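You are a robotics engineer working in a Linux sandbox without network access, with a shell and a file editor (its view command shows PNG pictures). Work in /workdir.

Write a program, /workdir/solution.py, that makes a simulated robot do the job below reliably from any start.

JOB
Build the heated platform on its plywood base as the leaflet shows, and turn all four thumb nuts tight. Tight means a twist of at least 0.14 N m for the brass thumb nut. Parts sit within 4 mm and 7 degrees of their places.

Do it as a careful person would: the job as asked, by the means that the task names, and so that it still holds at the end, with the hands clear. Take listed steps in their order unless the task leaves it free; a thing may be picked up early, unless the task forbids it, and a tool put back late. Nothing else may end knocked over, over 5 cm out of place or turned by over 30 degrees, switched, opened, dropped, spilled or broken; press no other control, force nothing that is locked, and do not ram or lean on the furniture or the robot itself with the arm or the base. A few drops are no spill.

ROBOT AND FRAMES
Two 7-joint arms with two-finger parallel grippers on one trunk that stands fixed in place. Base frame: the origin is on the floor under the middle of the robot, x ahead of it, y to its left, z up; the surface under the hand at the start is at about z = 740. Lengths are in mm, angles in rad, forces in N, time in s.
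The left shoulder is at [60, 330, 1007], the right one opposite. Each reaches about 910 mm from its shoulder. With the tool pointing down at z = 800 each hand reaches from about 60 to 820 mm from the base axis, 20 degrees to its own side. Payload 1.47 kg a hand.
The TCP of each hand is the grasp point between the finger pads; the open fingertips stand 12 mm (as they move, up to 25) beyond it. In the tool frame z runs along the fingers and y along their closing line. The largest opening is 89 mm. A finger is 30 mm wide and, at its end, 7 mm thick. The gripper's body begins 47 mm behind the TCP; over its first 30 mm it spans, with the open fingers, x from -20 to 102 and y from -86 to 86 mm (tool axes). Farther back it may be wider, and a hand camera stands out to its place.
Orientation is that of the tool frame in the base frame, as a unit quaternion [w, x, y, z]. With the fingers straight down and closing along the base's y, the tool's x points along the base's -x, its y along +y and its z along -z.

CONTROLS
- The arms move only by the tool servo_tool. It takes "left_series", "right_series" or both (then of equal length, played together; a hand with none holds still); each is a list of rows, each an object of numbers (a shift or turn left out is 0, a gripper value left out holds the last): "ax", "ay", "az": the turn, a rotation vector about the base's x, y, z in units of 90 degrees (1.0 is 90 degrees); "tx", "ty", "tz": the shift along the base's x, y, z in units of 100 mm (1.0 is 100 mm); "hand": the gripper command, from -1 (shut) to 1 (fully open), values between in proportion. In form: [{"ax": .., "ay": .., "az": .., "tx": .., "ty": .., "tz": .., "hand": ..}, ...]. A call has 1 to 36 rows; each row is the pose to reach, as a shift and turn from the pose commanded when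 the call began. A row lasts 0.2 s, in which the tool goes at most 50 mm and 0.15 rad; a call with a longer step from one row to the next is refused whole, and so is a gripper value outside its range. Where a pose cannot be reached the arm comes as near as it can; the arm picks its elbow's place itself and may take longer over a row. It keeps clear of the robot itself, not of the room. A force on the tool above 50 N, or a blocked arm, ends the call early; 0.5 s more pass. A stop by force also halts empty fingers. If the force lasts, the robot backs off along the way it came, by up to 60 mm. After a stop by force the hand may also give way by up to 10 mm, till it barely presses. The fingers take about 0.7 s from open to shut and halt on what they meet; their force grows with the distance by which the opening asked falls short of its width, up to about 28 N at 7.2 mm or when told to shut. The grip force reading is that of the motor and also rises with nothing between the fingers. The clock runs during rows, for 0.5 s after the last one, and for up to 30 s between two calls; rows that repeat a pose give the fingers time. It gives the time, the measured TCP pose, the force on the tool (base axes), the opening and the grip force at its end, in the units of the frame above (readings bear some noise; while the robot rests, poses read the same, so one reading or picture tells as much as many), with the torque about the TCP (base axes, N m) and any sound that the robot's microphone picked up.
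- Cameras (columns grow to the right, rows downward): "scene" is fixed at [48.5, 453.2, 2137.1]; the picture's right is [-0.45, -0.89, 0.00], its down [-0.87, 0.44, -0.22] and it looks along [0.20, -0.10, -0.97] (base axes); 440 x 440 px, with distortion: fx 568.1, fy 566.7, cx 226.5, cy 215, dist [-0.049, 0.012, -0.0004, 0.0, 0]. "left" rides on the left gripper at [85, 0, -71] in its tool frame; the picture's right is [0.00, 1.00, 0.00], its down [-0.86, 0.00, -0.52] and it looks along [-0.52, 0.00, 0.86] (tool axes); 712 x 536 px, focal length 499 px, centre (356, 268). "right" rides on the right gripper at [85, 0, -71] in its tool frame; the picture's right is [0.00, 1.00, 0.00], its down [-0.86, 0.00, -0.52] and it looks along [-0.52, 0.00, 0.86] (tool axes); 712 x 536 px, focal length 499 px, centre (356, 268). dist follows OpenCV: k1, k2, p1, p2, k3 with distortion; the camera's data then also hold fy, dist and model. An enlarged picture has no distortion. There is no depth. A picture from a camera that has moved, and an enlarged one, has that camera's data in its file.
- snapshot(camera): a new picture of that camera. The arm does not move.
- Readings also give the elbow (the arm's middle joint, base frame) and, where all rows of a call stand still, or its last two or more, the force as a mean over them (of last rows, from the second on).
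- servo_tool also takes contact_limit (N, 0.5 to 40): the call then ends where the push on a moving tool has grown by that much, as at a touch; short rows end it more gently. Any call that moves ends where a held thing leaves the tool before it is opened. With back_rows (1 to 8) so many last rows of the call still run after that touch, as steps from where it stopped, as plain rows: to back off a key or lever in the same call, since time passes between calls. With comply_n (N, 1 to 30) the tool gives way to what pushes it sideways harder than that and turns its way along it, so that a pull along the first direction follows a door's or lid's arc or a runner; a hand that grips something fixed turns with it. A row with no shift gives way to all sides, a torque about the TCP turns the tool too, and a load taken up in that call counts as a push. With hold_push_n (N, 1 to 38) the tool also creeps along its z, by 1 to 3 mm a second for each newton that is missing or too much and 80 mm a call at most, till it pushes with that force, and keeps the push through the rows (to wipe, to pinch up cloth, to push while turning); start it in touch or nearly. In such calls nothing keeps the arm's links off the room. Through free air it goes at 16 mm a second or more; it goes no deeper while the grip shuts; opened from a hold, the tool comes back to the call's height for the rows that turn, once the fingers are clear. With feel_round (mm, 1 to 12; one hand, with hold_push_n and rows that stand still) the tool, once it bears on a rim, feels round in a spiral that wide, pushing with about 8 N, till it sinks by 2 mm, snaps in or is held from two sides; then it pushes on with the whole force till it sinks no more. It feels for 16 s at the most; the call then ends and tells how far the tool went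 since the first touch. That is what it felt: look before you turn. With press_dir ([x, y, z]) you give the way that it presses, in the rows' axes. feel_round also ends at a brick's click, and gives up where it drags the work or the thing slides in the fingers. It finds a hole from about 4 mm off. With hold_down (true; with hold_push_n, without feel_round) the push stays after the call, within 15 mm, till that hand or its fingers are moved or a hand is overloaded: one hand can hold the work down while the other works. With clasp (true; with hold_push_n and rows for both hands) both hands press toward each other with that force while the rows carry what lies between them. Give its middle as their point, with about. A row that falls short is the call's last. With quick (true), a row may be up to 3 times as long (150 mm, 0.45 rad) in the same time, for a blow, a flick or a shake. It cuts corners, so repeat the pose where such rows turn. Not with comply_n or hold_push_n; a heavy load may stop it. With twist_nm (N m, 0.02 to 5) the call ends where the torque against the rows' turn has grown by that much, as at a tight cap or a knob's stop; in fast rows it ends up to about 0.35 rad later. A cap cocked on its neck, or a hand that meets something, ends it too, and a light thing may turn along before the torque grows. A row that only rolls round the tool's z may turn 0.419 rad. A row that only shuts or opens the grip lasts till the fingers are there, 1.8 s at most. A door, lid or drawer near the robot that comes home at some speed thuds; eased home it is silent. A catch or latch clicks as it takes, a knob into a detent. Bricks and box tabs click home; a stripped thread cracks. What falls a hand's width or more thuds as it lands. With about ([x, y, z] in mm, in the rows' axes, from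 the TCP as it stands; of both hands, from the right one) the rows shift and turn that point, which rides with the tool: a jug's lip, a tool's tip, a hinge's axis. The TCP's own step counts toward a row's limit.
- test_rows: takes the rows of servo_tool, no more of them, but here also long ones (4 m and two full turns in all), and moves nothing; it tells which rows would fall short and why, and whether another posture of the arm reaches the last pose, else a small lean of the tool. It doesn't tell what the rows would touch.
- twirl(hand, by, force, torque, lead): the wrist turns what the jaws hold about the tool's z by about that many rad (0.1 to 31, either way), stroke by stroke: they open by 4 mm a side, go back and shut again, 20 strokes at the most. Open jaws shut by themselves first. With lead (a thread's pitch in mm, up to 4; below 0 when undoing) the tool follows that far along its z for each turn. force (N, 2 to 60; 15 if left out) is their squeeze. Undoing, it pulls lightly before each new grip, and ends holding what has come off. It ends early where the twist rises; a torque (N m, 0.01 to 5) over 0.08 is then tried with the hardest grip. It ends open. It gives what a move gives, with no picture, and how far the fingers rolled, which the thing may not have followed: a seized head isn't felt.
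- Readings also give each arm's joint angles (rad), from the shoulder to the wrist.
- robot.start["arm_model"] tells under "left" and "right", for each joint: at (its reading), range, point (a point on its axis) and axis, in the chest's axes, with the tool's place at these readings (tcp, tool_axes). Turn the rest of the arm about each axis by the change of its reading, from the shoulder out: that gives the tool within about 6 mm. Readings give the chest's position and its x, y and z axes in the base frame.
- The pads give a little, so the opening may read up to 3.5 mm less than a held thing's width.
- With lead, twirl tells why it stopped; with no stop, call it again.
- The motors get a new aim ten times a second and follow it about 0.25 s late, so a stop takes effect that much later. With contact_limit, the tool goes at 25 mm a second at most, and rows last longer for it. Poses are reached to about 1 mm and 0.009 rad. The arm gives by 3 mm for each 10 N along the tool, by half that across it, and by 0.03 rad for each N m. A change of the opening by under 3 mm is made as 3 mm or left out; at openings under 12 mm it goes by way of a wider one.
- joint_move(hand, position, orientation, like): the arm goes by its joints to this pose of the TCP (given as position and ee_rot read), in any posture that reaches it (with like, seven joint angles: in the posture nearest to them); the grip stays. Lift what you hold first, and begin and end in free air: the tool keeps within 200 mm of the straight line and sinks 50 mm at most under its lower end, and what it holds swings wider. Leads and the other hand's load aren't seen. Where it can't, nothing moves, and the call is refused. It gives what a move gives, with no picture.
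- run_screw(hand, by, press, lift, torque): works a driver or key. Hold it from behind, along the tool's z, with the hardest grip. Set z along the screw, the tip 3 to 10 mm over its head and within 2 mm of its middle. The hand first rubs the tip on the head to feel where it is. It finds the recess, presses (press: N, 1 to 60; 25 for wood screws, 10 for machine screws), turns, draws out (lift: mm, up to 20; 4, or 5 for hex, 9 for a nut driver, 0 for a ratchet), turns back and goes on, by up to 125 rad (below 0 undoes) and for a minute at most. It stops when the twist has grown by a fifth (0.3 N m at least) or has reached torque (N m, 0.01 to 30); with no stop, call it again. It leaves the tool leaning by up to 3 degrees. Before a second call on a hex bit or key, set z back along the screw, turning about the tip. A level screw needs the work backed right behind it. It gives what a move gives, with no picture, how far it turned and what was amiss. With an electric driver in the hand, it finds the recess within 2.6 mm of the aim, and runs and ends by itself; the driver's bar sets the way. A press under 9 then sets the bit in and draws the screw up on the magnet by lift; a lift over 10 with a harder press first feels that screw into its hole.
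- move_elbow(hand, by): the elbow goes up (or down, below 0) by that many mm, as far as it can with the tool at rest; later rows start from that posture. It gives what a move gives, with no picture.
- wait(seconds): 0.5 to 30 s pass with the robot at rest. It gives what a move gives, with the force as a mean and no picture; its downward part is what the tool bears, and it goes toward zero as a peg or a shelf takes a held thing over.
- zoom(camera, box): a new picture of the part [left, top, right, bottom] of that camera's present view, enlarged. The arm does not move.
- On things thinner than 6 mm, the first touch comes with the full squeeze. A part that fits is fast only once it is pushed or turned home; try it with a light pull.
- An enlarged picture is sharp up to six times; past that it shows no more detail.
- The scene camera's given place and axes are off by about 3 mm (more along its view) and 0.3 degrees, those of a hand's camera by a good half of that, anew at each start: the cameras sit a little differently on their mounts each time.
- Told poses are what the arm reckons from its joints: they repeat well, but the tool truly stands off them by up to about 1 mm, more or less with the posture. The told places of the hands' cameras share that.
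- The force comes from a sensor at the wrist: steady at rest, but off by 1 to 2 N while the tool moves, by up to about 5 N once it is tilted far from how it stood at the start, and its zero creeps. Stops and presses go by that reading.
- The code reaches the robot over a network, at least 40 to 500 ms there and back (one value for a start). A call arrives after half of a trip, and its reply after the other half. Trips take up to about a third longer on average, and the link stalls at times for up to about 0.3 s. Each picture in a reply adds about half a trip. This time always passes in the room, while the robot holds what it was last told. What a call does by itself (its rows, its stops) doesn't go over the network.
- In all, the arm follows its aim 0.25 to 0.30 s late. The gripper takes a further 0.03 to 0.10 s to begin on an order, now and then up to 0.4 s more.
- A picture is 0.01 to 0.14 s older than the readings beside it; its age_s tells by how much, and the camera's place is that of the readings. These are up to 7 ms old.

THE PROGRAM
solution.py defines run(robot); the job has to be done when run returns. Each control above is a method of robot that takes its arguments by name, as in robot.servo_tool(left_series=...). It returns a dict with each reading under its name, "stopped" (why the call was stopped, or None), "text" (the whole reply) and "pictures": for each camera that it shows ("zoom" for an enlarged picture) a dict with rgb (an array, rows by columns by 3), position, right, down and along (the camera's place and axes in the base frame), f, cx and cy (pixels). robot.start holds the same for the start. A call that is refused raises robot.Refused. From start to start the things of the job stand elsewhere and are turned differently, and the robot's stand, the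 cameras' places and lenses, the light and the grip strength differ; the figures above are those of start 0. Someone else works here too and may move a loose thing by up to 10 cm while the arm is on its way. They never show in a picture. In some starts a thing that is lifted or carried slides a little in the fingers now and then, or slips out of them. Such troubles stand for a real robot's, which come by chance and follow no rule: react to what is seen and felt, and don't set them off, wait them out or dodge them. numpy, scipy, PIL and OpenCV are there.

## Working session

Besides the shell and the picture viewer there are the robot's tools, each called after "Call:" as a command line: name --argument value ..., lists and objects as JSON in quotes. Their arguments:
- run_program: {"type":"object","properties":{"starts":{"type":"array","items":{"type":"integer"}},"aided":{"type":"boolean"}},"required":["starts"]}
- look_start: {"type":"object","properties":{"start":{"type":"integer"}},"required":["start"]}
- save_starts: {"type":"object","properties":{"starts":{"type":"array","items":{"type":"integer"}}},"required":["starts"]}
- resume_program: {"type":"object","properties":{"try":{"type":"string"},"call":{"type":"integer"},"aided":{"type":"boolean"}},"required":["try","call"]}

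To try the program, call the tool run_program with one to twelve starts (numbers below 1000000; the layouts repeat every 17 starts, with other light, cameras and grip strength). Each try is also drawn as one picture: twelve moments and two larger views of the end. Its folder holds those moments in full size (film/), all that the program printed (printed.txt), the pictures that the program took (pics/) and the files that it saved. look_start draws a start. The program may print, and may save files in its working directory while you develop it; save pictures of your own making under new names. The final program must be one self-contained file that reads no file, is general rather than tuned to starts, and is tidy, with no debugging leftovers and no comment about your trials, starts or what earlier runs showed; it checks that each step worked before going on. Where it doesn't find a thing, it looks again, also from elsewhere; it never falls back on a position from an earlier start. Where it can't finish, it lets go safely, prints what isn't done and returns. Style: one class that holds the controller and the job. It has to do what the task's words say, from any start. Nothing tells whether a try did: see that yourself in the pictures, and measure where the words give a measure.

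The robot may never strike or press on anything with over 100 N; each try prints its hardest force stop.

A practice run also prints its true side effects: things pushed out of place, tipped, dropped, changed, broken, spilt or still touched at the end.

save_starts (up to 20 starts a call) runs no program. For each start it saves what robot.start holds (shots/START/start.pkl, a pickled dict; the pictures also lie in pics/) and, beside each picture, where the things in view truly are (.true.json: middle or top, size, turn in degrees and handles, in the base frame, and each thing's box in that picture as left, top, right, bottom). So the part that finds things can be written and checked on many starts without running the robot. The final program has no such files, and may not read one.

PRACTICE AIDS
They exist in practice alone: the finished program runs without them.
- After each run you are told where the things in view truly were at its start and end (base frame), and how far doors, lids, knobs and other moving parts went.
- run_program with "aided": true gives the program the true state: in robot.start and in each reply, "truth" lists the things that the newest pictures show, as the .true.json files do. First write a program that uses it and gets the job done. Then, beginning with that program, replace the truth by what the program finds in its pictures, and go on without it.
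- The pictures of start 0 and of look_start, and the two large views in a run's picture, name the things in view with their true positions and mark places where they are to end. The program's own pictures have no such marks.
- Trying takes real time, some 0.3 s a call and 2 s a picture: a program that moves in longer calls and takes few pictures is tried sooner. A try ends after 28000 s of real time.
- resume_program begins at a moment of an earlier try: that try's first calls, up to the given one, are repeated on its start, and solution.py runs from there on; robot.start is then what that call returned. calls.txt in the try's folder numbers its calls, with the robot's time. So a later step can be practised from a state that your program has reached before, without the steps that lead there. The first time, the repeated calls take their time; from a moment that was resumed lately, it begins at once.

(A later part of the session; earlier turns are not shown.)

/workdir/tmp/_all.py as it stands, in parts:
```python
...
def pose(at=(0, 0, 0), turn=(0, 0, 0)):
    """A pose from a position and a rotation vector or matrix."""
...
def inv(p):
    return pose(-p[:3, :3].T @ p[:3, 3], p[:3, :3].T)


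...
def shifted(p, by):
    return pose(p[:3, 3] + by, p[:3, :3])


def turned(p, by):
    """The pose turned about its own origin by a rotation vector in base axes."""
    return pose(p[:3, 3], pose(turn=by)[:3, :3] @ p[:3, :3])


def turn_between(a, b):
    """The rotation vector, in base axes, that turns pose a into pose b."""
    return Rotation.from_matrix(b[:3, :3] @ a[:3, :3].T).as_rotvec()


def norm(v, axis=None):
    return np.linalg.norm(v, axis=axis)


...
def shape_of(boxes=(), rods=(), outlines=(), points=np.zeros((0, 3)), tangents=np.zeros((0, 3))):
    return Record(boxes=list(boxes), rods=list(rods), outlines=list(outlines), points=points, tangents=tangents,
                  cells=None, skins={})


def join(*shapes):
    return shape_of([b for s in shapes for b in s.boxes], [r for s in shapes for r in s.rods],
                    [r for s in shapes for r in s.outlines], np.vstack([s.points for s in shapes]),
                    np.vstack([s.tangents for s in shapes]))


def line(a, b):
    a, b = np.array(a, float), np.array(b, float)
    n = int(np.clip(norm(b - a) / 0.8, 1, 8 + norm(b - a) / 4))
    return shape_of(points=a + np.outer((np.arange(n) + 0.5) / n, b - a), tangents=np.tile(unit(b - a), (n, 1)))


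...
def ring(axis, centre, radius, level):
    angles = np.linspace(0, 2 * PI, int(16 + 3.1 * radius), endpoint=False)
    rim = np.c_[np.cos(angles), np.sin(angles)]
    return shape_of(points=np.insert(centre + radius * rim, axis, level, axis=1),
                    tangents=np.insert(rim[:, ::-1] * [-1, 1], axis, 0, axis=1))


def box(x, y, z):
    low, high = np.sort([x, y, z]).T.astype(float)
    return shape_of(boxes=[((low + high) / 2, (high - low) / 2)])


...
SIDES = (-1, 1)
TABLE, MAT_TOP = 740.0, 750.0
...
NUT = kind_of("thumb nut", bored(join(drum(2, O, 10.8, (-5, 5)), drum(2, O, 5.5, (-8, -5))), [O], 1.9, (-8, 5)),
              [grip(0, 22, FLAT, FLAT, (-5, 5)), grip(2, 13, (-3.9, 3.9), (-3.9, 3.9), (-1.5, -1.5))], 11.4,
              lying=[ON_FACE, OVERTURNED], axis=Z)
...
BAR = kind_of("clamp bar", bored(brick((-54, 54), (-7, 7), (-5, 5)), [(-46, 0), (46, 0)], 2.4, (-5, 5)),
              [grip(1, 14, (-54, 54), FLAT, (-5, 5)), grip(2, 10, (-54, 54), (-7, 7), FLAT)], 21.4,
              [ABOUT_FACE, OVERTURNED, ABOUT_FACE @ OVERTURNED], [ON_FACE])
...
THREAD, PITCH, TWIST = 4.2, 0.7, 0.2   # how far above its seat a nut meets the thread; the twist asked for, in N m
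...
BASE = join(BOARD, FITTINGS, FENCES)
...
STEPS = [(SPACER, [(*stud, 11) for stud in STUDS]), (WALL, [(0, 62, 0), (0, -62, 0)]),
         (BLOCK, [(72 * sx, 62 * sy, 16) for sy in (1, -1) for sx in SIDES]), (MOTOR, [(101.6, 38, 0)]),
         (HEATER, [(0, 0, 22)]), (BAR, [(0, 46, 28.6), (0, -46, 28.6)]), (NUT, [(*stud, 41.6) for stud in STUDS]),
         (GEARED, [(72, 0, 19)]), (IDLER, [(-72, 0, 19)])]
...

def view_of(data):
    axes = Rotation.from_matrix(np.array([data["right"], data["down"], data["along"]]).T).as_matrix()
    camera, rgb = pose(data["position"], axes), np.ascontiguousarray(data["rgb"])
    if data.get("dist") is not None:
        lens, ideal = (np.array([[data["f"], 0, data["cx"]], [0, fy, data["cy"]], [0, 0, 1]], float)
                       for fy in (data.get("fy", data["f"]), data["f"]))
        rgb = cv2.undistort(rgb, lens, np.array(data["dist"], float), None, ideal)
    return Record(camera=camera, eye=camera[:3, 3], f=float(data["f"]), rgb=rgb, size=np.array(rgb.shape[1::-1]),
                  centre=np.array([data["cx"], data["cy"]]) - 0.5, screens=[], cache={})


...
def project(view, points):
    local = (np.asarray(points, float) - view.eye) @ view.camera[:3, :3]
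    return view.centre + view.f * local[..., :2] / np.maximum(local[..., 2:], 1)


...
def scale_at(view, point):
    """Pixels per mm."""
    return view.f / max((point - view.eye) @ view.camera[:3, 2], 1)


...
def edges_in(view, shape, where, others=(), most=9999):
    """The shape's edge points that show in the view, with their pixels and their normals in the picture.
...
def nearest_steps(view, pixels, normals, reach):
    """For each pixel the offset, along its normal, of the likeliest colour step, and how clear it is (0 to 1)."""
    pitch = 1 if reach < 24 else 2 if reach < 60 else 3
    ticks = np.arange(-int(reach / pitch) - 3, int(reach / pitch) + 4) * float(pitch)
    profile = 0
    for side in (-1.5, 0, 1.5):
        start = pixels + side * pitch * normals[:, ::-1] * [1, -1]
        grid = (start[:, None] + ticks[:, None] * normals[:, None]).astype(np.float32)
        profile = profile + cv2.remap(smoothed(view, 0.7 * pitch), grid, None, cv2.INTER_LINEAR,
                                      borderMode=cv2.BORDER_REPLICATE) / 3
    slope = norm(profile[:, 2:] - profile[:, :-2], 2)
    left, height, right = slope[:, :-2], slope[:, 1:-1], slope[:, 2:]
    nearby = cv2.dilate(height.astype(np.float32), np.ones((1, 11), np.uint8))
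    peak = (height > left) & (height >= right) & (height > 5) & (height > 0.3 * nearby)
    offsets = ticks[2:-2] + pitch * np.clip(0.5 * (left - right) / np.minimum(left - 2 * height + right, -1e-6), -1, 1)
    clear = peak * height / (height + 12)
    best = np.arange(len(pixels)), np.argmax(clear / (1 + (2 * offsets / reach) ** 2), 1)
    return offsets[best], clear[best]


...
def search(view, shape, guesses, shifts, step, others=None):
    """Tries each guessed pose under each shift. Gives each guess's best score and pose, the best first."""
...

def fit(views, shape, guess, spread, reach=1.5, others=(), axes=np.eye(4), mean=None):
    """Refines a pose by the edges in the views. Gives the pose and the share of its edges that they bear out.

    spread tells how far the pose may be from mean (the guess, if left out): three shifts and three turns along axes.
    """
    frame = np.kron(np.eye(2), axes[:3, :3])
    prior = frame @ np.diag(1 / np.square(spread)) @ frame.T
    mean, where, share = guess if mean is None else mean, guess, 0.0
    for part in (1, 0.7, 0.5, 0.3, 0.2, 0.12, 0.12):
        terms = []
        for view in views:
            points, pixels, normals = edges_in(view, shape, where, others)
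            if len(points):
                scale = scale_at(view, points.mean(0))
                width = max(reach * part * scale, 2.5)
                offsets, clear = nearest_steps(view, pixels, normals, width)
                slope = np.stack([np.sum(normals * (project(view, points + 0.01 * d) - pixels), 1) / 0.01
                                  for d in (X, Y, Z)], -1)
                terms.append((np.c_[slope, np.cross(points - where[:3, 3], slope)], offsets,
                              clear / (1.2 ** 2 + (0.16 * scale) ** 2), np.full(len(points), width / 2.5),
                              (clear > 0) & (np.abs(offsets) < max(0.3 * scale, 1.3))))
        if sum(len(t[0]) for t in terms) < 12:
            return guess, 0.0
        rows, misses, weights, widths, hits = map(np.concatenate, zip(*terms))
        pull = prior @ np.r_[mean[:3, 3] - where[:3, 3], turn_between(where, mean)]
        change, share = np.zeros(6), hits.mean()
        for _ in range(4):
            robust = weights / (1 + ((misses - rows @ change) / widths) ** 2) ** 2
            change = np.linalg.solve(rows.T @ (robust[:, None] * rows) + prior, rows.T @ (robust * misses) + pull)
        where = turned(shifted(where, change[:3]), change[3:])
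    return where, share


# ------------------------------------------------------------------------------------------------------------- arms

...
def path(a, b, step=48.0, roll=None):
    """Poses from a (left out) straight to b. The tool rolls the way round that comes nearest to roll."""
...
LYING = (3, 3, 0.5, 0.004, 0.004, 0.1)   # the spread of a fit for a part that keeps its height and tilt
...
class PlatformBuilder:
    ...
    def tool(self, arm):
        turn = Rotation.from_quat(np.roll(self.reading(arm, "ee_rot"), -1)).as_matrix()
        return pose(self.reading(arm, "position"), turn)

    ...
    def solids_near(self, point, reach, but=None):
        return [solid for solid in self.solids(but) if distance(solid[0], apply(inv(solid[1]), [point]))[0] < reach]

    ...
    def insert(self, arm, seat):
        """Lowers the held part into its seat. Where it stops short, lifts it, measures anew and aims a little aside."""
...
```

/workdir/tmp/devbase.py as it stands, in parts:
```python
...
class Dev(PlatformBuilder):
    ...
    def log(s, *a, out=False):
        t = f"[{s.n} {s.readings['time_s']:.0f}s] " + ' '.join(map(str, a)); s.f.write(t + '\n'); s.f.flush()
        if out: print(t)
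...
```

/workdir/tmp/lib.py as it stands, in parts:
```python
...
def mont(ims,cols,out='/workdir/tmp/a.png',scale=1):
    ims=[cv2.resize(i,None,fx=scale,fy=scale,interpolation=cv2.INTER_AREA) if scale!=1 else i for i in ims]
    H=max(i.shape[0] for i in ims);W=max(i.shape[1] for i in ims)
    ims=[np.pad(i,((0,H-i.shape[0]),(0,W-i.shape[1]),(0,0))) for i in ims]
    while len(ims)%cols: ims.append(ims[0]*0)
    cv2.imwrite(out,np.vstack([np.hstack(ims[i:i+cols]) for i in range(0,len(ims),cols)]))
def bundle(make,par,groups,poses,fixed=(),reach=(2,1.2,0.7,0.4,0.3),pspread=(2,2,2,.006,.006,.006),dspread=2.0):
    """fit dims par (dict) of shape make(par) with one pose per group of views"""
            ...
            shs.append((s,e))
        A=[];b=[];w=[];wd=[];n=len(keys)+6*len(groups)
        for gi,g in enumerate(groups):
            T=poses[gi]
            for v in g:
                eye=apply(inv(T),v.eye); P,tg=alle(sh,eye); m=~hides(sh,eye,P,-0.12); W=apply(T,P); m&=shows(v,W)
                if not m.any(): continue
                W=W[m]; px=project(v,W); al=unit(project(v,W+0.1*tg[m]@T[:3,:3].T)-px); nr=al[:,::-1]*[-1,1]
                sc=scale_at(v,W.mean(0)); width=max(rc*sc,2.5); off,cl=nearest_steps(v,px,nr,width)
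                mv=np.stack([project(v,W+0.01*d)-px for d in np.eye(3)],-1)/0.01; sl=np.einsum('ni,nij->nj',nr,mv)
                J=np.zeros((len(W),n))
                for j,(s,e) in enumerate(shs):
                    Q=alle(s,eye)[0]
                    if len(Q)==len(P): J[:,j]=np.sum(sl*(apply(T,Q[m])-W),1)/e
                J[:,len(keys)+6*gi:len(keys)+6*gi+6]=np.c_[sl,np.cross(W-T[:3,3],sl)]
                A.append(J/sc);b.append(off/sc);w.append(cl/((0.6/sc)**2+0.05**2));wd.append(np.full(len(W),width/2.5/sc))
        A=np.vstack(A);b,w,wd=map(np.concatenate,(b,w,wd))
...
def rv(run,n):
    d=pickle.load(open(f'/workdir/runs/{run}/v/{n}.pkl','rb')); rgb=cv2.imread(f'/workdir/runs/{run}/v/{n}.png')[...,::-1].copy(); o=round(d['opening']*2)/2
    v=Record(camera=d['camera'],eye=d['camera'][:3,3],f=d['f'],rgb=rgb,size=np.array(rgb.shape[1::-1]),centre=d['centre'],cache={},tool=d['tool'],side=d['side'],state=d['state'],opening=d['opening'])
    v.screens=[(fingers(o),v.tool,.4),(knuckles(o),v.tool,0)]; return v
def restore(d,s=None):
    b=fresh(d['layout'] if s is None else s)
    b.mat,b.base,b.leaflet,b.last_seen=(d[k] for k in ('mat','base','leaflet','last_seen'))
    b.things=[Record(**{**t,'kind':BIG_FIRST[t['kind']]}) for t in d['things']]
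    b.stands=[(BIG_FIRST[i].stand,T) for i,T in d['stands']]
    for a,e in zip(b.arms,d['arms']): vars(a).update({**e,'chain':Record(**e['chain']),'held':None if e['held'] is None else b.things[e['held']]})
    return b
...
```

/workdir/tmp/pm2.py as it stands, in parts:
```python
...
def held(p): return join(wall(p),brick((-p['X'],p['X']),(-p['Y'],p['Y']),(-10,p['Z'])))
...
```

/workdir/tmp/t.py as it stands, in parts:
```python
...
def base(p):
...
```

View /workdir/tmp/a.png

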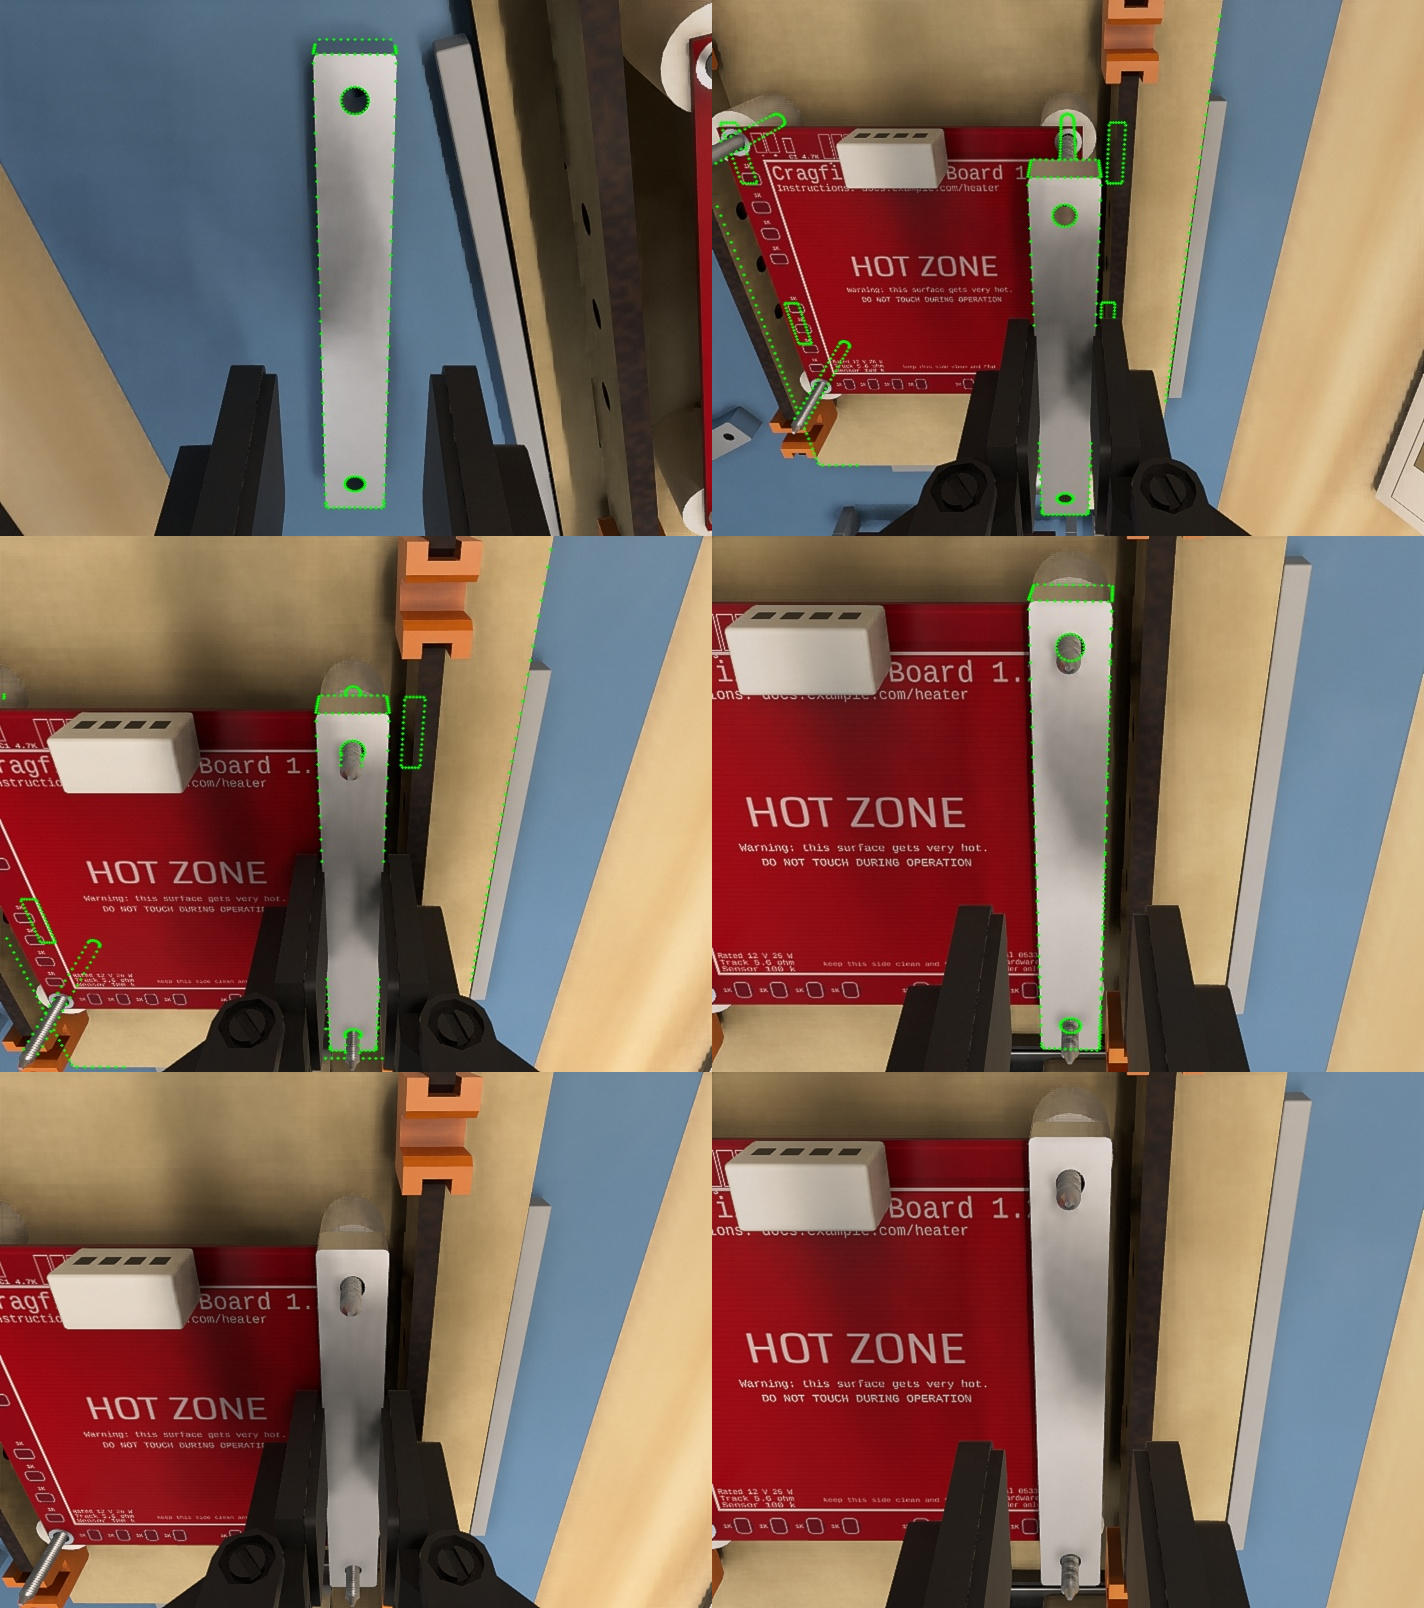

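```bash
cd /workdir; W=200 ./lg 011_start18 375 400 a; grep -h -A1 "twirl" runs/01*/log.txt | grep -v '^--' | sed -E 's/ +/ /g; s/\{.*\}//; s/left joints allow[^|]*\|//; s/the twist at the wrist rose to the torque asked for/TORQ/g' | paste - - | cut -c1-210; ls runs/011_start22 | head -20
```

```text
[375 822s] l 13r [-202.01 -258.34 -42.07] h-0.28 4.8s -> [365.2 40.6 816.8] F [0.3 0.4 0.1] o 31.7 0.1 
[376 822s] inspect thumb nut [366.43 39.8 756.58] r[0. 0.01 0.] d[0.49 -0.76 0.09] r[-0.01 0. 0.] [0.89 0.87] no truth
[377 826s] l 9r [0.87 -0.78 -39.95] {cl7} 3.3s -> [367.2 40.2 777.1] F [0.3 0.4 0.] o 31.7 0.1 
[378 827s] l 1r [0. 0. 0.] h-1.00 1.2s -> [367.2 40.2 776.9] F [0.2 0.5 0.2] o 21.6 28.0 
[379 828s] l 3r [0. 0. 12.] {cl15} 1.5s -> [366.9 40.5 788.8] F [0.3 0.5 -0.3] o 21.6 27.9 
[380 831s] l 10r [203.37 169.63 57.71] 2.8s -> [570.4 210.3 846.8] F [0.4 0.5 -0.3] o 20.8 28.4 
[382 831s] measure hold d[-0.29 -0.03 -1.2] r[0.01 -0.35 0.] base d[-0.24 0.23 1.37] r[0.01 -0.36 -0.49] [0.87 0.94 0.91 0.64] in base [45.46 47.63 66.53] r[-0.57 0.22 -96.68] no truth
[383 834s] l 3r [-1.2 0.19 -8.37] {cl8} 2.7s -> [568.7 209.5 837.8] F [0.4 0.4 -0.2] o 20.8 28.1 
[384 836s] l 6r [0.03 0.12 -13.27] {cl4} 2.2s -> [569. 209.3 828.6] F [0.2 0.3 -0.1] o 20.8 27.9 stopped in row 6 
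[384 836s] lower left 2.54 d[0.18 -0.63 2.54] r[0.24 -0.15 0.05]
[385 837s] l 3r [0. 0. 11.66] {cl12} 1.4s -> [569. 209.6 840.7] F [0.3 0.5 -0.5] o 20.8 28.2 
[387 837s] measure hold d[-0.09 -0. 0.11] r[0.03 0.21 0.] base d[0.1 -0.2 -0.81] r[0. 0.11 -0.04] [0.89 0.87 0.85 0.78] in base [45.94 46.15 61.23] r[0.24 0.22 -96.66] no truth
[388 840s] l 2r [0. 0.08 -3.01] {cl8} 2.5s -> [569.2 210. 837.8] F [0.4 0.5 -0.2] o 20.8 28.1 
[389 842s] l 6r [-0.07 -0.17 -13.52] {cl4} 2.0s -> [569.2 209.4 824.3] F [0.5 -0.7 -0.8] o 20.8 28.1 
[389 842s] lower left -0.98 d[0.2 -0.13 -0.98] r[-0.45 0.08 0.09]
[391 842s] measure hold d[0.23 -0.05 -0.04] r[0.03 -0.26 0.] base d[0.29 0.42 -0.14] r[-0.01 0.11 0.04] [0.88 0.9 0.9 0.67] in base [46.96 45.79 45.1] r[0.22 -0. -96.71] no truth
[391 842s] fits True d[-0.2 -0.96 -0.7] r[-0.14 -0.13 -0.]
[392 902s] l twirl {'by': 31, 'torque': 0.2, 'lead': np.float64(0.7)} 60.4s -> [567.6 207.5 823.3] F [0.5 0.6 0.] o 32.0 0.1 
[392 902s] TEXT fingers rolled: 17.628 | strokes: 7
[393 971s] l twirl {'by': 31, 'torque': 0.2, 'lead': np.float64(0.7)} 68.9s -> [568.6 206.3 820.9] F [0.4 0.7 0.1] o 32.0 0.0 
[393 971s] TEXT fingers rolled: 18.85 | strokes: 7
[394 996s] l twirl {'by': 31, 'torque': 0.2, 'lead': np.float64(0.7)} 24.7s -> [568.9 206.8 820.7] F [0.5 0.6 0.] o 32.5 0.0 the twist at the wrist rose to the torque asked for
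[394 996s] TEXT fingers rolled: 2.269 | strokes: 3 | stopped: the twist at the wrist rose to the torque asked for
[395 997s] l 3r [0.08 -0.64 39.99] 1.4s -> [567.7 206. 860.6] F [0.5 1. 0.1] o 32.5 0.1 
[397 997s] inspect thumb nut [567.35 206.06 801.4] r[0.18 -1.85 163.61] d[-1.38 -0.34 0.09] r[0.01 0. 0.04] [0.79 0.85] no truth
[397 997s] fits False d[-2.08 -3.4 -0.02] r[1.28 0.01 0.]
[397 997s] seated False [0.79 0.85] no truth
[397 997s] TROUBLE thumb nut it did not stay in its seat
[397 997s] choose thumb nut [567.35 206.06 801.4] direct left cost 3.2 w 22 open [32.0, 28.0] tool [0. 0. 21.47] r[127.28 127.28 0.] tilts [1, 0] 1.0cpu
[398 1002s] l 6r [-1.69 -1.47 2.17] h-0.28 4.3s -> [567.5 204.9 862.9] F [0.5 0.6 0.1] o 32.5 0.0 
[399 1002s] inspect thumb nut [568.49 206.52 801.41] r[0.2 -1.84 163.75] d[1.14 0.46 0.] r[-0.01 0.01 0.14] [0.78 0.85] no truth
[400 1005s] l 9r [1.08 1.24 -40.01] {cl7} 3.2s -> [567.6 205.9 822.6] F [0.5 0.7 0.] o 32.5 0.1 
[51 158s] l twirl  63.0s -> [468.5 348.5 823.8] F [ 0.3 -0.4 0. ] T [0.07 0.05 0. ] o 31.9 0.1 	[51 158s] TEXT fingers rolled: 21.118 | strokes: 7
[52 227s] l twirl  69.1s -> [468.1 348.8 822.5] F [ 0.2 -0.2 0.1] T [0.03 0.01 0. ] o 31.9 0.1 	[52 227s] TEXT fingers rolled: 18.5 | strokes: 7
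[53 259s] l twirl  31.9s -> [469.2 349. 821.7] F [ 0.1 -0.1 0.1] T [0.02 0. 0. ] o 32.3 0.0 TORQ	[53 259s] TEXT fingers rolled: 3.176 | strokes: 4 | stopped: TORQ
[117 272s] l twirl  59.2s -> [519.6 348.5 802.9] F [-0.3 0.1 0.5] T [-0.01 -0.04 -0.01] o 32.3 0.0 	[117 272s] TEXT fingers rolled: 17.104 | strokes: 6
[118 341s] l twirl  69.5s -> [520.5 349. 800.8] F [-0.1 0.1 0.9] T [-0.02 -0.03 -0.01] o 32.3 0.0 	[118 341s] TEXT fingers rolled: 18.85 | strokes: 7
[119 365s] l twirl  23.5s -> [520. 349.1 799.6] F [-0.1 0. 0.8] T [ 0.01 -0.04 -0.03] o 32.3 0.1 TORQ	[119 365s] TEXT fingers rolled: 2.234 | strokes: 3 | stopped: TORQ
[135 444s] l twirl  60.0s -> [524.1 347.9 831.8] F [0. 0.3 1.1] T [-0.05 -0.02 0. ] o 32.0 0.2 	[135 444s] TEXT stops so far: 1, the hardest at 52 N | fingers rolled: 17.628 | strokes: 7
[136 514s] l twirl  69.5s -> [524.4 348.3 832. ] F [-0.2 0.6 0.8] T [-0.1 -0.03 -0.02] o 32.0 0.0 	[136 514s] TEXT stops so far: 1, the hardest at 52 N | fingers rolled: 18.85 | strokes: 7
[137 583s] l twirl  69.2s -> [523.5 351.3 832.4] F [-0.2 0.4 0.9] T [-0.08 -0.03 -0.01] o 32.0 0.0 	[137 583s] TEXT stops so far: 1, the hardest at 52 N | fingers rolled: 18.85 | strokes: 7
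[138 621s] l twirl  38.1s -> [523.5 351.4 831.6] F [-0.1 0.4 0.9] T [-0.08 0. -0.01] o 0.0 20.2 the grip shut on nothing	[138 621s] TEXT stops so far: 1, the hardest at 52 N | fingers rolled: 6.283 | strokes: 3
[317 711s] l twirl  64.5s -> [468.8 349.3 819. ] F [0.3 0.2 0.1] T [-0.03 0.04 0. ] o 31.9 0.1 	[317 711s] TEXT fingers rolled: 19.897 | strokes: 7
[318 787s] l twirl  76.2s -> [469.4 349.3 818.4] F [0.2 0. 0.1] T [ 0.01 0.03 -0.01] o 31.6 0.0 TORQ	[318 787s] TEXT fingers rolled: 17.977 | strokes: 8 | stopped: TORQ
[333 880s] l twirl  70.7s -> [468.6 255.8 818.7] F [0.3 0.3 0.4] T [-0.05 0.03 -0.01] o 32.8 0.1 	[333 880s] TEXT fingers rolled: 20.246 | strokes: 7
[334 957s] l twirl  76.9s -> [468.3 256.8 817.6] F [0.3 0.4 0.2] T [-0.05 0.05 0. ] o 33.3 0.1 TORQ	[334 957s] TEXT fingers rolled: 18.343 | strokes: 8 | stopped: TORQ
[349 1051s] l twirl  70.3s -> [375.6 349.2 821. ] F [0.1 0.4 0.4] T [-0.06 0.01 -0.02] o 33.6 0.1 	[349 1051s] TEXT fingers rolled: 19.024 | strokes: 7
[350 1135s] l twirl  84.4s -> [375.4 348.8 820.2] F [0.2 0.3 0.6] T [-0.05 0.04 -0.01] o 33.3 0.0 TORQ	[350 1135s] TEXT fingers rolled: 19.042 | strokes: 9 | stopped: TORQ
[365 1221s] l twirl  62.2s -> [375.4 257.5 820.7] F [0. 0.3 0.7] T [-0.05 0. 0. ] o 33.3 0.0 	[365 1221s] TEXT fingers rolled: 17.628 | strokes: 7
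[366 1290s] l twirl  69.3s -> [375.3 256.5 819.7] F [ 0.3 -0.2 0.6] T [0.03 0.05 0. ] o 32.5 0.1 	[366 1290s] TEXT fingers rolled: 18.85 | strokes: 7
[367 1315s] l twirl  24.9s -> [375.9 257.1 819.6] F [ 0. -0.1 0.8] T [ 0.01 0.01 -0.01] o 32.5 0.0 TORQ	[367 1315s] TEXT fingers rolled: 2.391 | strokes: 3 | stopped: TORQ
[370 723s] l twirl  60.7s -> [569. 299.3 820.3] F [0.2 0.4 0. ] T [-0.06 0.03 0.01] o 32.8 0.0 	[370 723s] TEXT fingers rolled: 17.628 | strokes: 7
[371 793s] l twirl  70.2s -> [568.5 299.5 818.8] F [ 0.3 0.4 -0.1] T [-0.07 0.04 0.01] o 32.0 0.0 	[371 793s] TEXT fingers rolled: 18.85 | strokes: 7
[372 816s] l twirl  23.0s -> [568.1 298.8 818.8] F [0.2 0.4 0. ] T [-0.08 0.01 0.01] o 31.7 0.1 TORQ	[372 816s] TEXT fingers rolled: 1.501 | strokes: 3 | stopped: TORQ
[392 902s] l twirl  60.4s -> [567.6 207.5 823.3] F [0.5 0.6 0. ] T [-0.09 0.06 0. ] o 32.0 0.1 	[392 902s] TEXT fingers rolled: 17.628 | strokes: 7
[393 971s] l twirl  68.9s -> [568.6 206.3 820.9] F [0.4 0.7 0.1] T [-0.12 0.04 0. ] o 32.0 0.0 	[393 971s] TEXT fingers rolled: 18.85 | strokes: 7
[394 996s] l twirl  24.7s -> [568.9 206.8 820.7] F [0.5 0.6 0. ] T [-0.1 0.06 0. ] o 32.5 0.0 TORQ	[394 996s] TEXT fingers rolled: 2.269 | strokes: 3 | stopped: TORQ
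[256 465s] l twirl  63.1s -> [618.4 350.3 819.9] F [-0.6 0.6 0. ] T [-0.06 -0.08 -0.01] o 32.8 0.2 	[256 465s] TEXT fingers rolled: 20.595 | strokes: 7
[257 525s] l twirl  60.3s -> [618.4 348.7 818.8] F [-0.5 0.6 0.1] T [-0.07 -0.05 -0.01] o 32.8 0.0 	[257 525s] TEXT fingers rolled: 15.708 | strokes: 6
[258 547s] l twirl  22.4s -> [618.5 347.9 818.7] F [-0.6 0.6 0. ] T [-0.06 -0.08 -0.01] o 32.0 0.0 TORQ	[258 547s] TEXT fingers rolled: 1.466 | strokes: 3 | stopped: TORQ
[273 627s] l twirl  60.4s -> [619.4 256.4 820.5] F [-0.5 0.5 0. ] T [-0.05 -0.05 0. ] o 32.5 0.1 	[273 627s] TEXT fingers rolled: 17.802 | strokes: 7
[274 686s] l twirl  59.3s -> [617.8 256.3 818.8] F [-0.3 0.5 0. ] T [-0.06 -0.03 -0.02] o 33.2 0.1 	[274 686s] TEXT fingers rolled: 15.533 | strokes: 6
[275 719s] l twirl  33.2s -> [618.2 256.8 818.5] F [-0.5 0.6 0. ] T [-0.06 -0.06 -0.02] o 31.6 0.1 TORQ	[275 719s] TEXT fingers rolled: 4.485 | strokes: 4 | stopped: TORQ
[290 801s] l twirl  62.1s -> [526.6 348.7 822.4] F [-0.6 0.6 -0.1] T [-0.07 -0.08 -0.02] o 33.2 0.1 	[290 801s] TEXT fingers rolled: 17.628 | strokes: 7
[291 870s] l twirl  69.3s -> [526.3 349.4 821.4] F [-0.4 0.5 -0.2] T [-0.06 -0.06 -0.01] o 32.0 0.1 	[291 870s] TEXT fingers rolled: 18.85 | strokes: 7
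[292 892s] l twirl  22.0s -> [525.9 349.7 821.5] F [-0.4 0.9 -0.2] T [-0.11 -0.04 -0.02] o 32.5 0.1 TORQ	[292 892s] TEXT fingers rolled: 1.466 | strokes: 3 | stopped: TORQ
[323 1010s] l twirl  61.5s -> [525.8 258.1 823.5] F [-0.4 0.7 -0.4] T [-0.07 -0.05 0. ] o 32.5 0.1 	[323 1010s] TEXT fingers rolled: 17.628 | strokes: 7
[324 1080s] l twirl  69.6s -> [525.8 257.8 821.5] F [-0.4 0.4 -0.7] T [-0.02 -0.04 0. ] o 33.2 0.0 	[324 1080s] TEXT fingers rolled: 18.85 | strokes: 7
[325 1102s] l twirl  22.3s -> [526. 257.9 821.1] F [-0.4 0.1 -0.9] T [ 0.02 -0.04 0. ] o 32.5 0.0 TORQ	[325 1102s] TEXT fingers rolled: 1.466 | strokes: 3 | stopped: TORQ
calls.txt
film
film.png
log.txt
pics
printed.txt
solution.py
st
v
```

```bash
cd /workdir; cat > tmp/t16.py <<'E'
import sys; sys.path.insert(0,'tmp')
from lib import *
ims=[]
for n in (381,386,390,396):
    v=rv('011_start18',n); b=restore(v.state,1)
    arm=[a for a in b.arms if a.side==v.side][0]
    parts=[(sh,p,0.7) for sh,p,_ in b.solids_near(b.base[:3,3],110)[2:]]
    if arm.held: parts.append((arm.held.kind.shape,v.tool@arm.hold,0.7))
    im=v.rgb[...,::-1].copy()
    for p in edges_in(v,BASE,b.base,parts)[1]: cv2.circle(im,(int(p[0]*8),int(p[1]*8)),8,(0,255,0),-1,cv2.LINE_AA,3)
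    ims.append(im)
mont(ims,2)
E
python3 tmp/t16.py
```

```text
(no output)
```

View /workdir/tmp/a.png

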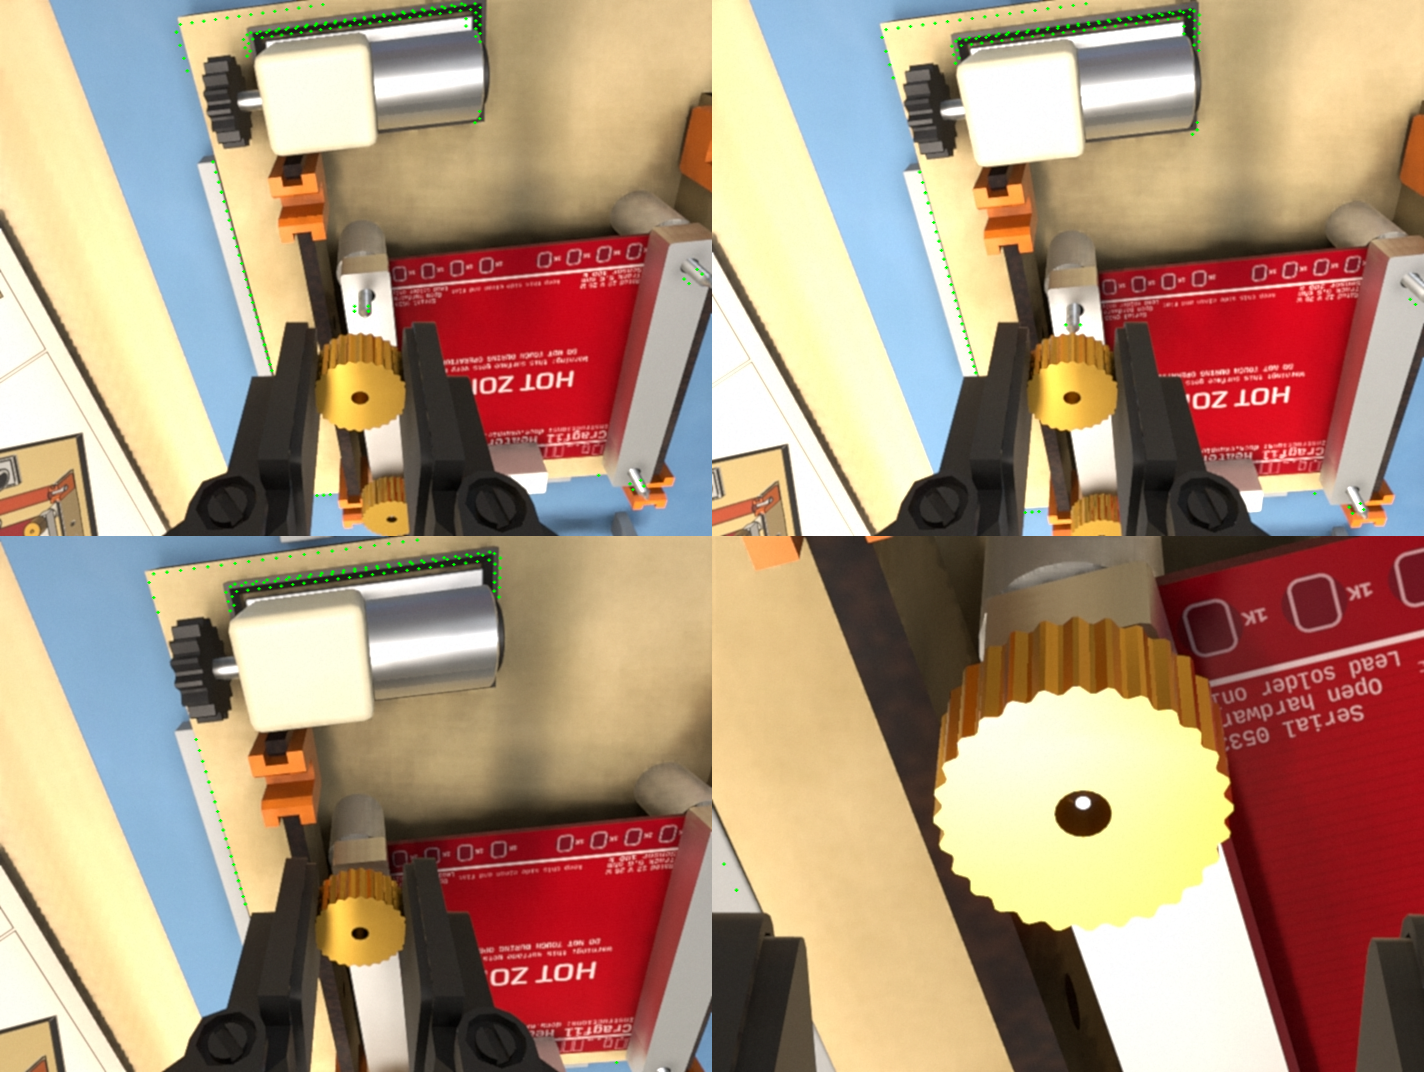

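```bash
cd /workdir; cat > tmp/t17.py <<'E'
import sys,re; sys.path.insert(0,'tmp')
from lib import *
def events(run,pat):
    for l in open(f'runs/{run}/log.txt'):
        if re.search(pat,l): yield int(l[1:].split()[0]),l
groups=[];poses=[];tags=[]
for run in ('011_start12','011_start18','011_start22','010_start0','010_start3','010_start4','010_start8'):
    for n,l in events(run,'inspect clamp bar'):
        v=rv(run,n); b=restore(v.state,0)
        p=np.array([float(x) for x in re.findall(r'-?\d+\.?\d*',l.split('clamp bar')[1].split(' r[')[0])])
        if p[2]>760: continue
        t=min([t for t in b.things if t.kind is BAR],key=lambda t:norm(t.pose[:3,3]-p))
        w,s=fit([v],BAR.shape,t.pose,LYING,2); 
        groups.append([v]);poses.append(w);tags.append((run,n,round(s,2),round(v.f)))
print(tags)
def make(p):
    c=1.3
    parts=[box((-54,54),(-6.9,6.9),(-5,5))]
    for s in SIDES:
        parts+=[line((-52,s*p['W'],5),(52,s*p['W'],5)),line((s*p['L'],-5.5,5),(s*p['L'],5.5,5)),line((s*p['Lb'],-5.5,-5),(s*p['Lb'],5.5,-5))]
        parts+=[line((s*54,t*p['Ws'],-4),(s*54,t*p['Ws'],4)) for t in SIDES]
        parts+=[ring(2,np.array([s*46,0]),p['r'],5)]
    sh=join(*parts); sh.boxes=[(np.zeros(3),np.array([53.5,6.5,4.9]))]
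    return sh
par=dict(W=7,L=54,Lb=54,Ws=7,r=2.4)
for g,T,t in zip(groups,poses,tags):
    print(t,end=' '); _,q=bundle(make,par,[g],[T],pspread=(2,2,2,.001,.001,.02))
_,q=bundle(make,par,groups,poses,pspread=(2,2,2,.001,.001,.02))
print([round(a[2,3]-b[2,3],2) for a,b in zip(q,poses)],[round(a[2,3],2) for a in q])
E
OMP_NUM_THREADS=1 python3 tmp/t17.py
```

```text
[('011_start12', 267, np.float64(0.9), 758), ('011_start12', 293, np.float64(0.94), 763), ('011_start18', 240, np.float64(0.88), 795), ('011_start18', 281, np.float64(1.0), 732), ('011_start18', 332, np.float64(0.92), 738), ('011_start18', 345, np.float64(0.98), 738), ('011_start22', 206, np.float64(0.95), 770), ('011_start22', 232, np.float64(0.96), 761), ('010_start4', 90, np.float64(0.99), 730)]
('011_start12', 267, np.float64(0.9), 758) W=7.07(0.02) L=54.09(0.05) Lb=53.99(0.06) Ws=7.31(0.05) r=2.42(0.02) | med res 0.022
('011_start12', 293, np.float64(0.94), 763) W=7.06(0.02) L=54.07(0.05) Lb=54.03(0.06) Ws=6.72(0.05) r=2.44(0.02) | med res 0.017
('011_start18', 240, np.float64(0.88), 795) W=7.15(0.09) L=54.16(0.13) Lb=54.00(2.00) Ws=7.38(0.10) r=2.41(0.04) | med res 0.017
('011_start18', 281, np.float64(1.0), 732) W=7.14(0.02) L=54.15(0.05) Lb=54.05(0.07) Ws=7.38(0.05) r=2.36(0.02) | med res 0.026
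('011_start18', 332, np.float64(0.92), 738) W=7.13(0.02) L=54.18(0.05) Lb=54.13(0.07) Ws=7.27(0.04) r=2.37(0.02) | med res 0.030
('011_start18', 345, np.float64(0.98), 738) W=7.16(0.02) L=54.18(0.05) Lb=54.07(0.06) Ws=7.43(0.05) r=2.34(0.02) | med res 0.027
('011_start22', 206, np.float64(0.95), 770) W=7.07(0.02) L=54.09(0.05) Lb=54.08(0.06) Ws=7.34(0.05) r=2.45(0.02) | med res 0.020
('011_start22', 232, np.float64(0.96), 761) W=7.07(0.02) L=54.08(0.05) Lb=54.06(0.06) Ws=7.32(0.05) r=2.47(0.02) | med res 0.019
('010_start4', 90, np.float64(0.99), 730) W=7.11(0.02) L=54.10(0.05) Lb=54.04(0.06) Ws=7.21(0.05) r=2.39(0.02) | med res 0.019
W=7.10(0.01) L=54.11(0.02) Lb=54.05(0.02) Ws=7.32(0.02) r=2.40(0.01) | med res 0.032
[np.float64(-0.15), np.float64(-0.15), np.float64(0.81), np.float64(0.05), np.float64(-1.34), np.float64(0.05), np.float64(-0.16), np.float64(-0.13), np.float64(-0.01)] [np.float64(754.51), np.float64(754.28), np.float64(754.95), np.float64(754.82), np.float64(754.22), np.float64(754.75), np.float64(754.15), np.float64(754.2), np.float64(754.9)]
```

```bash
cd /workdir; cp -r src tmp/src_011; python3 - <<'E'
import re
def sub(f,a,b,c=1):
    s=open(f).read(); assert s.count(a)>=1,(f,a); open(f,'w').write(s.replace(a,b) if c==0 else s.replace(a,b,c))
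sub('src/a_geom.py','''def line(a, b):''','''def moved(shape, by):
    rods, outlines = ([(axis, centre + by, *size) for axis, centre, *size in r] for r in (shape.rods, shape.outlines))
    return shape_of([(centre + by, half) for centre, half in shape.boxes], rods, outlines, shape.points + by, shape.tangents)


def line(a, b):''')
sub('src/c_view.py','''    """For each pixel the offset, along its normal, of the likeliest colour step, and how clear it is (0 to 1)."""''',
'''    """For each pixel the likeliest colour step along its normal: its offset, clearness (0 to 1) and rise (-1 to 1)."""''')
sub('src/c_view.py','''    return offsets[best], clear[best]
''','''    return offsets[best], clear[best], np.tanh((profile[:, 4:] - profile[:, :-4]).mean(2)[best] / 30)
''')
s=open('src/c_view.py').read()
i=s.index('def fit(')
s=s[:i]+'''def fit(views, shape, guess, spread, reach=1.5, others=(), axes=np.eye(4), mean=None):
    """Refines a pose by the edges in the views. Gives the pose and the share of its edges that they bear out.

    spread tells how far the pose may be from mean (the guess, if left out): three shifts and three turns along axes.
    A seventh unknown is how far bright areas bleed over their edges. Errors along an edge go together, so all the
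    points count for no more than WITNESSES separate ones.
    """
    frame = np.pad(np.kron(np.eye(2), axes[:3, :3]), (0, 1)) + np.diag([0] * 6 + [1])
    prior = frame @ np.diag(1 / np.square([*spread, BLEED])) @ frame.T
    mean, where, share = guess if mean is None else mean, guess, 0.0
    for part in (1, 0.7, 0.5, 0.3, 0.2, 0.12, 0.12):
        terms = []
        for view in views:
            points, pixels, normals = edges_in(view, shape, where, others)
            if len(points):
                scale = scale_at(view, points.mean(0))
                width = max(reach * part * scale, 2.5)
                offsets, clear, rise = nearest_steps(view, pixels, normals, width)
                slope = np.stack([np.sum(normals * (project(view, points + 0.01 * d) - pixels), 1) / 0.01
                                  for d in (X, Y, Z)], -1)
                terms.append((np.c_[slope, np.cross(points - where[:3, 3], slope), rise], offsets,
                              clear / (1.2 ** 2 + (0.16 * scale) ** 2), np.full(len(points), width / 2.5),
                              (clear > 0) & (np.abs(offsets) < max(0.3 * scale, 1.3))))
        if sum(len(t[0]) for t in terms) < 12:
            return guess, 0.0
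        rows, misses, weights, widths, hits = map(np.concatenate, zip(*terms))
        pull = prior @ np.r_[mean[:3, 3] - where[:3, 3], turn_between(where, mean), 0]
        change, share = np.zeros(7), hits.mean()
        for _ in range(4):
            robust = min(1, WITNESSES / len(rows)) * weights / (1 + ((misses - rows @ change) / widths) ** 2) ** 2
            change = np.linalg.solve(rows.T @ (robust[:, None] * rows) + prior, rows.T @ (robust * misses) + pull)
        where = turned(shifted(where, change[:3]), change[3:6])
    return where, share
'''
s=s.replace('''def view_of(data):''','''WITNESSES, BLEED = 100, 0.5


def view_of(data):''')
open('src/c_view.py','w').write(s)
sub('tmp/lib.py','off,cl=nearest_steps','off,cl,_=nearest_steps')
E
cat > tmp/t18.py <<'E'
import sys,re; sys.path.insert(0,'tmp')
from lib import *
import _all
def events(run,pat):
    for l in open(f'runs/{run}/log.txt'):
        if re.search(pat,l): yield int(l[1:].split()[0]),l
def sessions(run):
    "lists of (n, seatedflag) per pick"
    out=[];low=False
    for n,l in events(run,'choose|measure hold|lower left'):
        if 'choose' in l: out.append([]); direct='direct' in l
        elif 'lower' in l: low='left' in l and float(l.split('left')[1].split()[0])<2.5
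        elif direct: out[-1].append((n,low)); low=False
    return [s for s in out if s]
def views_at(run,n):
    v=rv(run,n); return [rv(run,n-1),v] if v.f>520 else [v]
if __name__=='__main__':
  _all.WITNESSES=float(sys.argv[1]); _all.BLEED=float(sys.argv[2]); comp=int(sys.argv[3]); hs=float(sys.argv[4])
  H={};S={};B=[];SH=[]
  for run in ('011_start12','011_start18','011_start22'):
    for ses in sessions(run):
        if run=='011_start18' and ses[0][0]>398: continue
        g=None;prev=None
        for n,low in ses[:3]:
            vs=views_at(run,n); b=restore(vs[0].state,0); arm=[a for a in b.arms if a.held][0]; kind=arm.held.kind; tool=vs[0].tool
            g=arm.hold if g is None else g
            w,sh=fit(vs,kind.shape,tool@arm.hold,(hs,0.3,hs,0.006,0.02,0.006),axes=tool,mean=tool@g)
            h=inv(tool)@w; H.setdefault(kind.name,[]).append(np.r_[(h-g)[:3,3],np.degrees(turn_between(g,h))])
            level=pose((*b.base[:2,3],MAT_TOP+9),Z*np.arctan2(b.base[1,0],b.base[0,0]))
            seated=[t for t in b.things if t.seat is not None]
            if comp:
                shape=join(BASE,*(moved(t.kind.shape,t.seat[:3,3]) for t in seated)); others=[(kind.shape,w,0.7)]
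            else:
                shape=BASE; others=[(t.kind.shape,t.pose,0.7) for t in seated]+[(kind.shape,w,0.7)]
            base,sb=fit(vs,shape,b.base,(2,2,1,0.004,0.004,0.01),3,others,mean=level); SH.append(sb)
            if prev is not None: B.append(np.r_[(base-prev)[:3,3],np.degrees(turn_between(prev,base))])
            prev=base
            if low:
                seats=np.array([x for k,x in STEPS if k is kind][0],float)+[0,0,THREAD*(kind is NUT)]; p=(inv(base)@w)[:3,3]
                S.setdefault(kind.name,[]).append(p-seats[norm(seats-p,1).argmin()])
  np.set_printoptions(precision=2)
  print(sys.argv[1:],'base step rms',np.sqrt(np.mean(np.square(B),0)),'share min',np.sort(SH)[:3])
  for k in H: print(f'{k:14}','hold mean',np.mean(H[k],0)[[0,2,4]],'max',np.abs(H[k]).max(0)[[0,2,4]],'| seat mean',np.mean(S[k],0),'sd',np.std(S[k],0))
E
export OMP_NUM_THREADS=1; time (python3 tmp/t18.py 9999 0.001 0 0.8 > tmp/o1 & sleep 2; python3 tmp/t18.py 100 0.5 1 0.5 >tmp/o2; wait); cat tmp/o1 tmp/o2
```

```text
['9999', '0.001', '0', '0.8'] base step rms [0.41 0.47 0.73 0.09 0.13 0.18] share min [0.6  0.61 0.62]
spacer         hold mean [-0.15 -0.46  0.23] max [1.01 1.01 0.68] | seat mean [ 0.14  0.3  -0.55] sd [0.19 0.38 0.22]
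wall           hold mean [ 0.02 -0.12  0.08] max [0.43 0.38 0.43] | seat mean [0.34 0.02 0.22] sd [0.24 0.3  0.62]
bearing block  hold mean [0.02 0.1  0.06] max [0.89 1.16 0.4 ] | seat mean [0.02 0.14 9.08] sd [ 0.76  0.47 19.75]
motor          hold mean [ 1.02 -0.17  0.5 ] max [2.49 0.61 1.29] | seat mean [-0.31  0.79  1.25] sd [0.09 0.02 0.  ]
heater         hold mean [ 0.11  0.1  -0.07] max [0.4  0.3  0.19] | seat mean [0.31 0.91 0.33] sd [0.29 0.68 0.36]
clamp bar      hold mean [ 0.14 -0.34  0.28] max [1.29 1.32 0.77] | seat mean [0.44 0.21 0.43] sd [0.72 0.29 0.88]
thumb nut      hold mean [-0.23 -0.18 -0.01] max [0.69 0.88 0.58] | seat mean [ 0.31 -0.04  1.52] sd [0.46 0.47 5.71]
geared roller  hold mean [-0.27  0.02 -0.45] max [0.46 0.4  1.01] | seat mean [ 0.38  0.27 -0.7 ] sd [0.1  0.03 0.08]
idler roller   hold mean [-0.39 -0.23 -0.2 ] max [0.67 0.62 0.4 ] | seat mean [0.24 0.11 0.1 ] sd [0.12 0.24 0.15]
['100', '0.5', '1', '0.5'] base step rms [0.3  0.33 0.39 0.06 0.08 0.14] share min [0.44 0.51 0.56]
spacer         hold mean [-0.22 -0.37  0.25] max [0.84 0.78 0.78] | seat mean [ 0.17  0.31 -0.57] sd [0.24 0.44 0.31]
wall           hold mean [ 0.05 -0.07  0.16] max [0.24 0.17 0.46] | seat mean [ 0.13  0.07 -0.23] sd [0.34 0.12 0.82]
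bearing block  hold mean [ 0.07  0.03 -0.03] max [0.6  0.69 0.42] | seat mean [-0.03  0.07  8.86] sd [ 0.82  0.49 19.7 ]
motor          hold mean [0.41 0.25 0.07] max [0.93 0.74 0.51] | seat mean [-0.16 -0.51  0.82] sd [0.37 0.05 0.16]
heater         hold mean [ 0.12  0.09 -0.06] max [0.4  0.25 0.18] | seat mean [ 0.25  0.1  -0.06] sd [0.48 0.12 0.12]
clamp bar      hold mean [ 0.04 -0.1   0.1 ] max [1.38 1.01 1.12] | seat mean [0.06 0.05 0.59] sd [0.84 0.28 0.73]
thumb nut      hold mean [-0.21 -0.19  0.04] max [0.68 0.71 0.46] | seat mean [0.05 0.11 1.74] sd [0.49 0.34 5.77]
geared roller  hold mean [-0.19 -0.04 -0.37] max [0.36 0.23 0.87] | seat mean [ 0.18  0.02 -0.53] sd [0.17 0.1  0.07]
idler roller   hold mean [-0.29 -0.22 -0.15] max [0.38 0.32 0.23] | seat mean [ 0.32  0.12 -0.54] sd [0.29 0.11 0.19]
real	2m21.308s
user	2m29.403s
sys	0m12.046s
```

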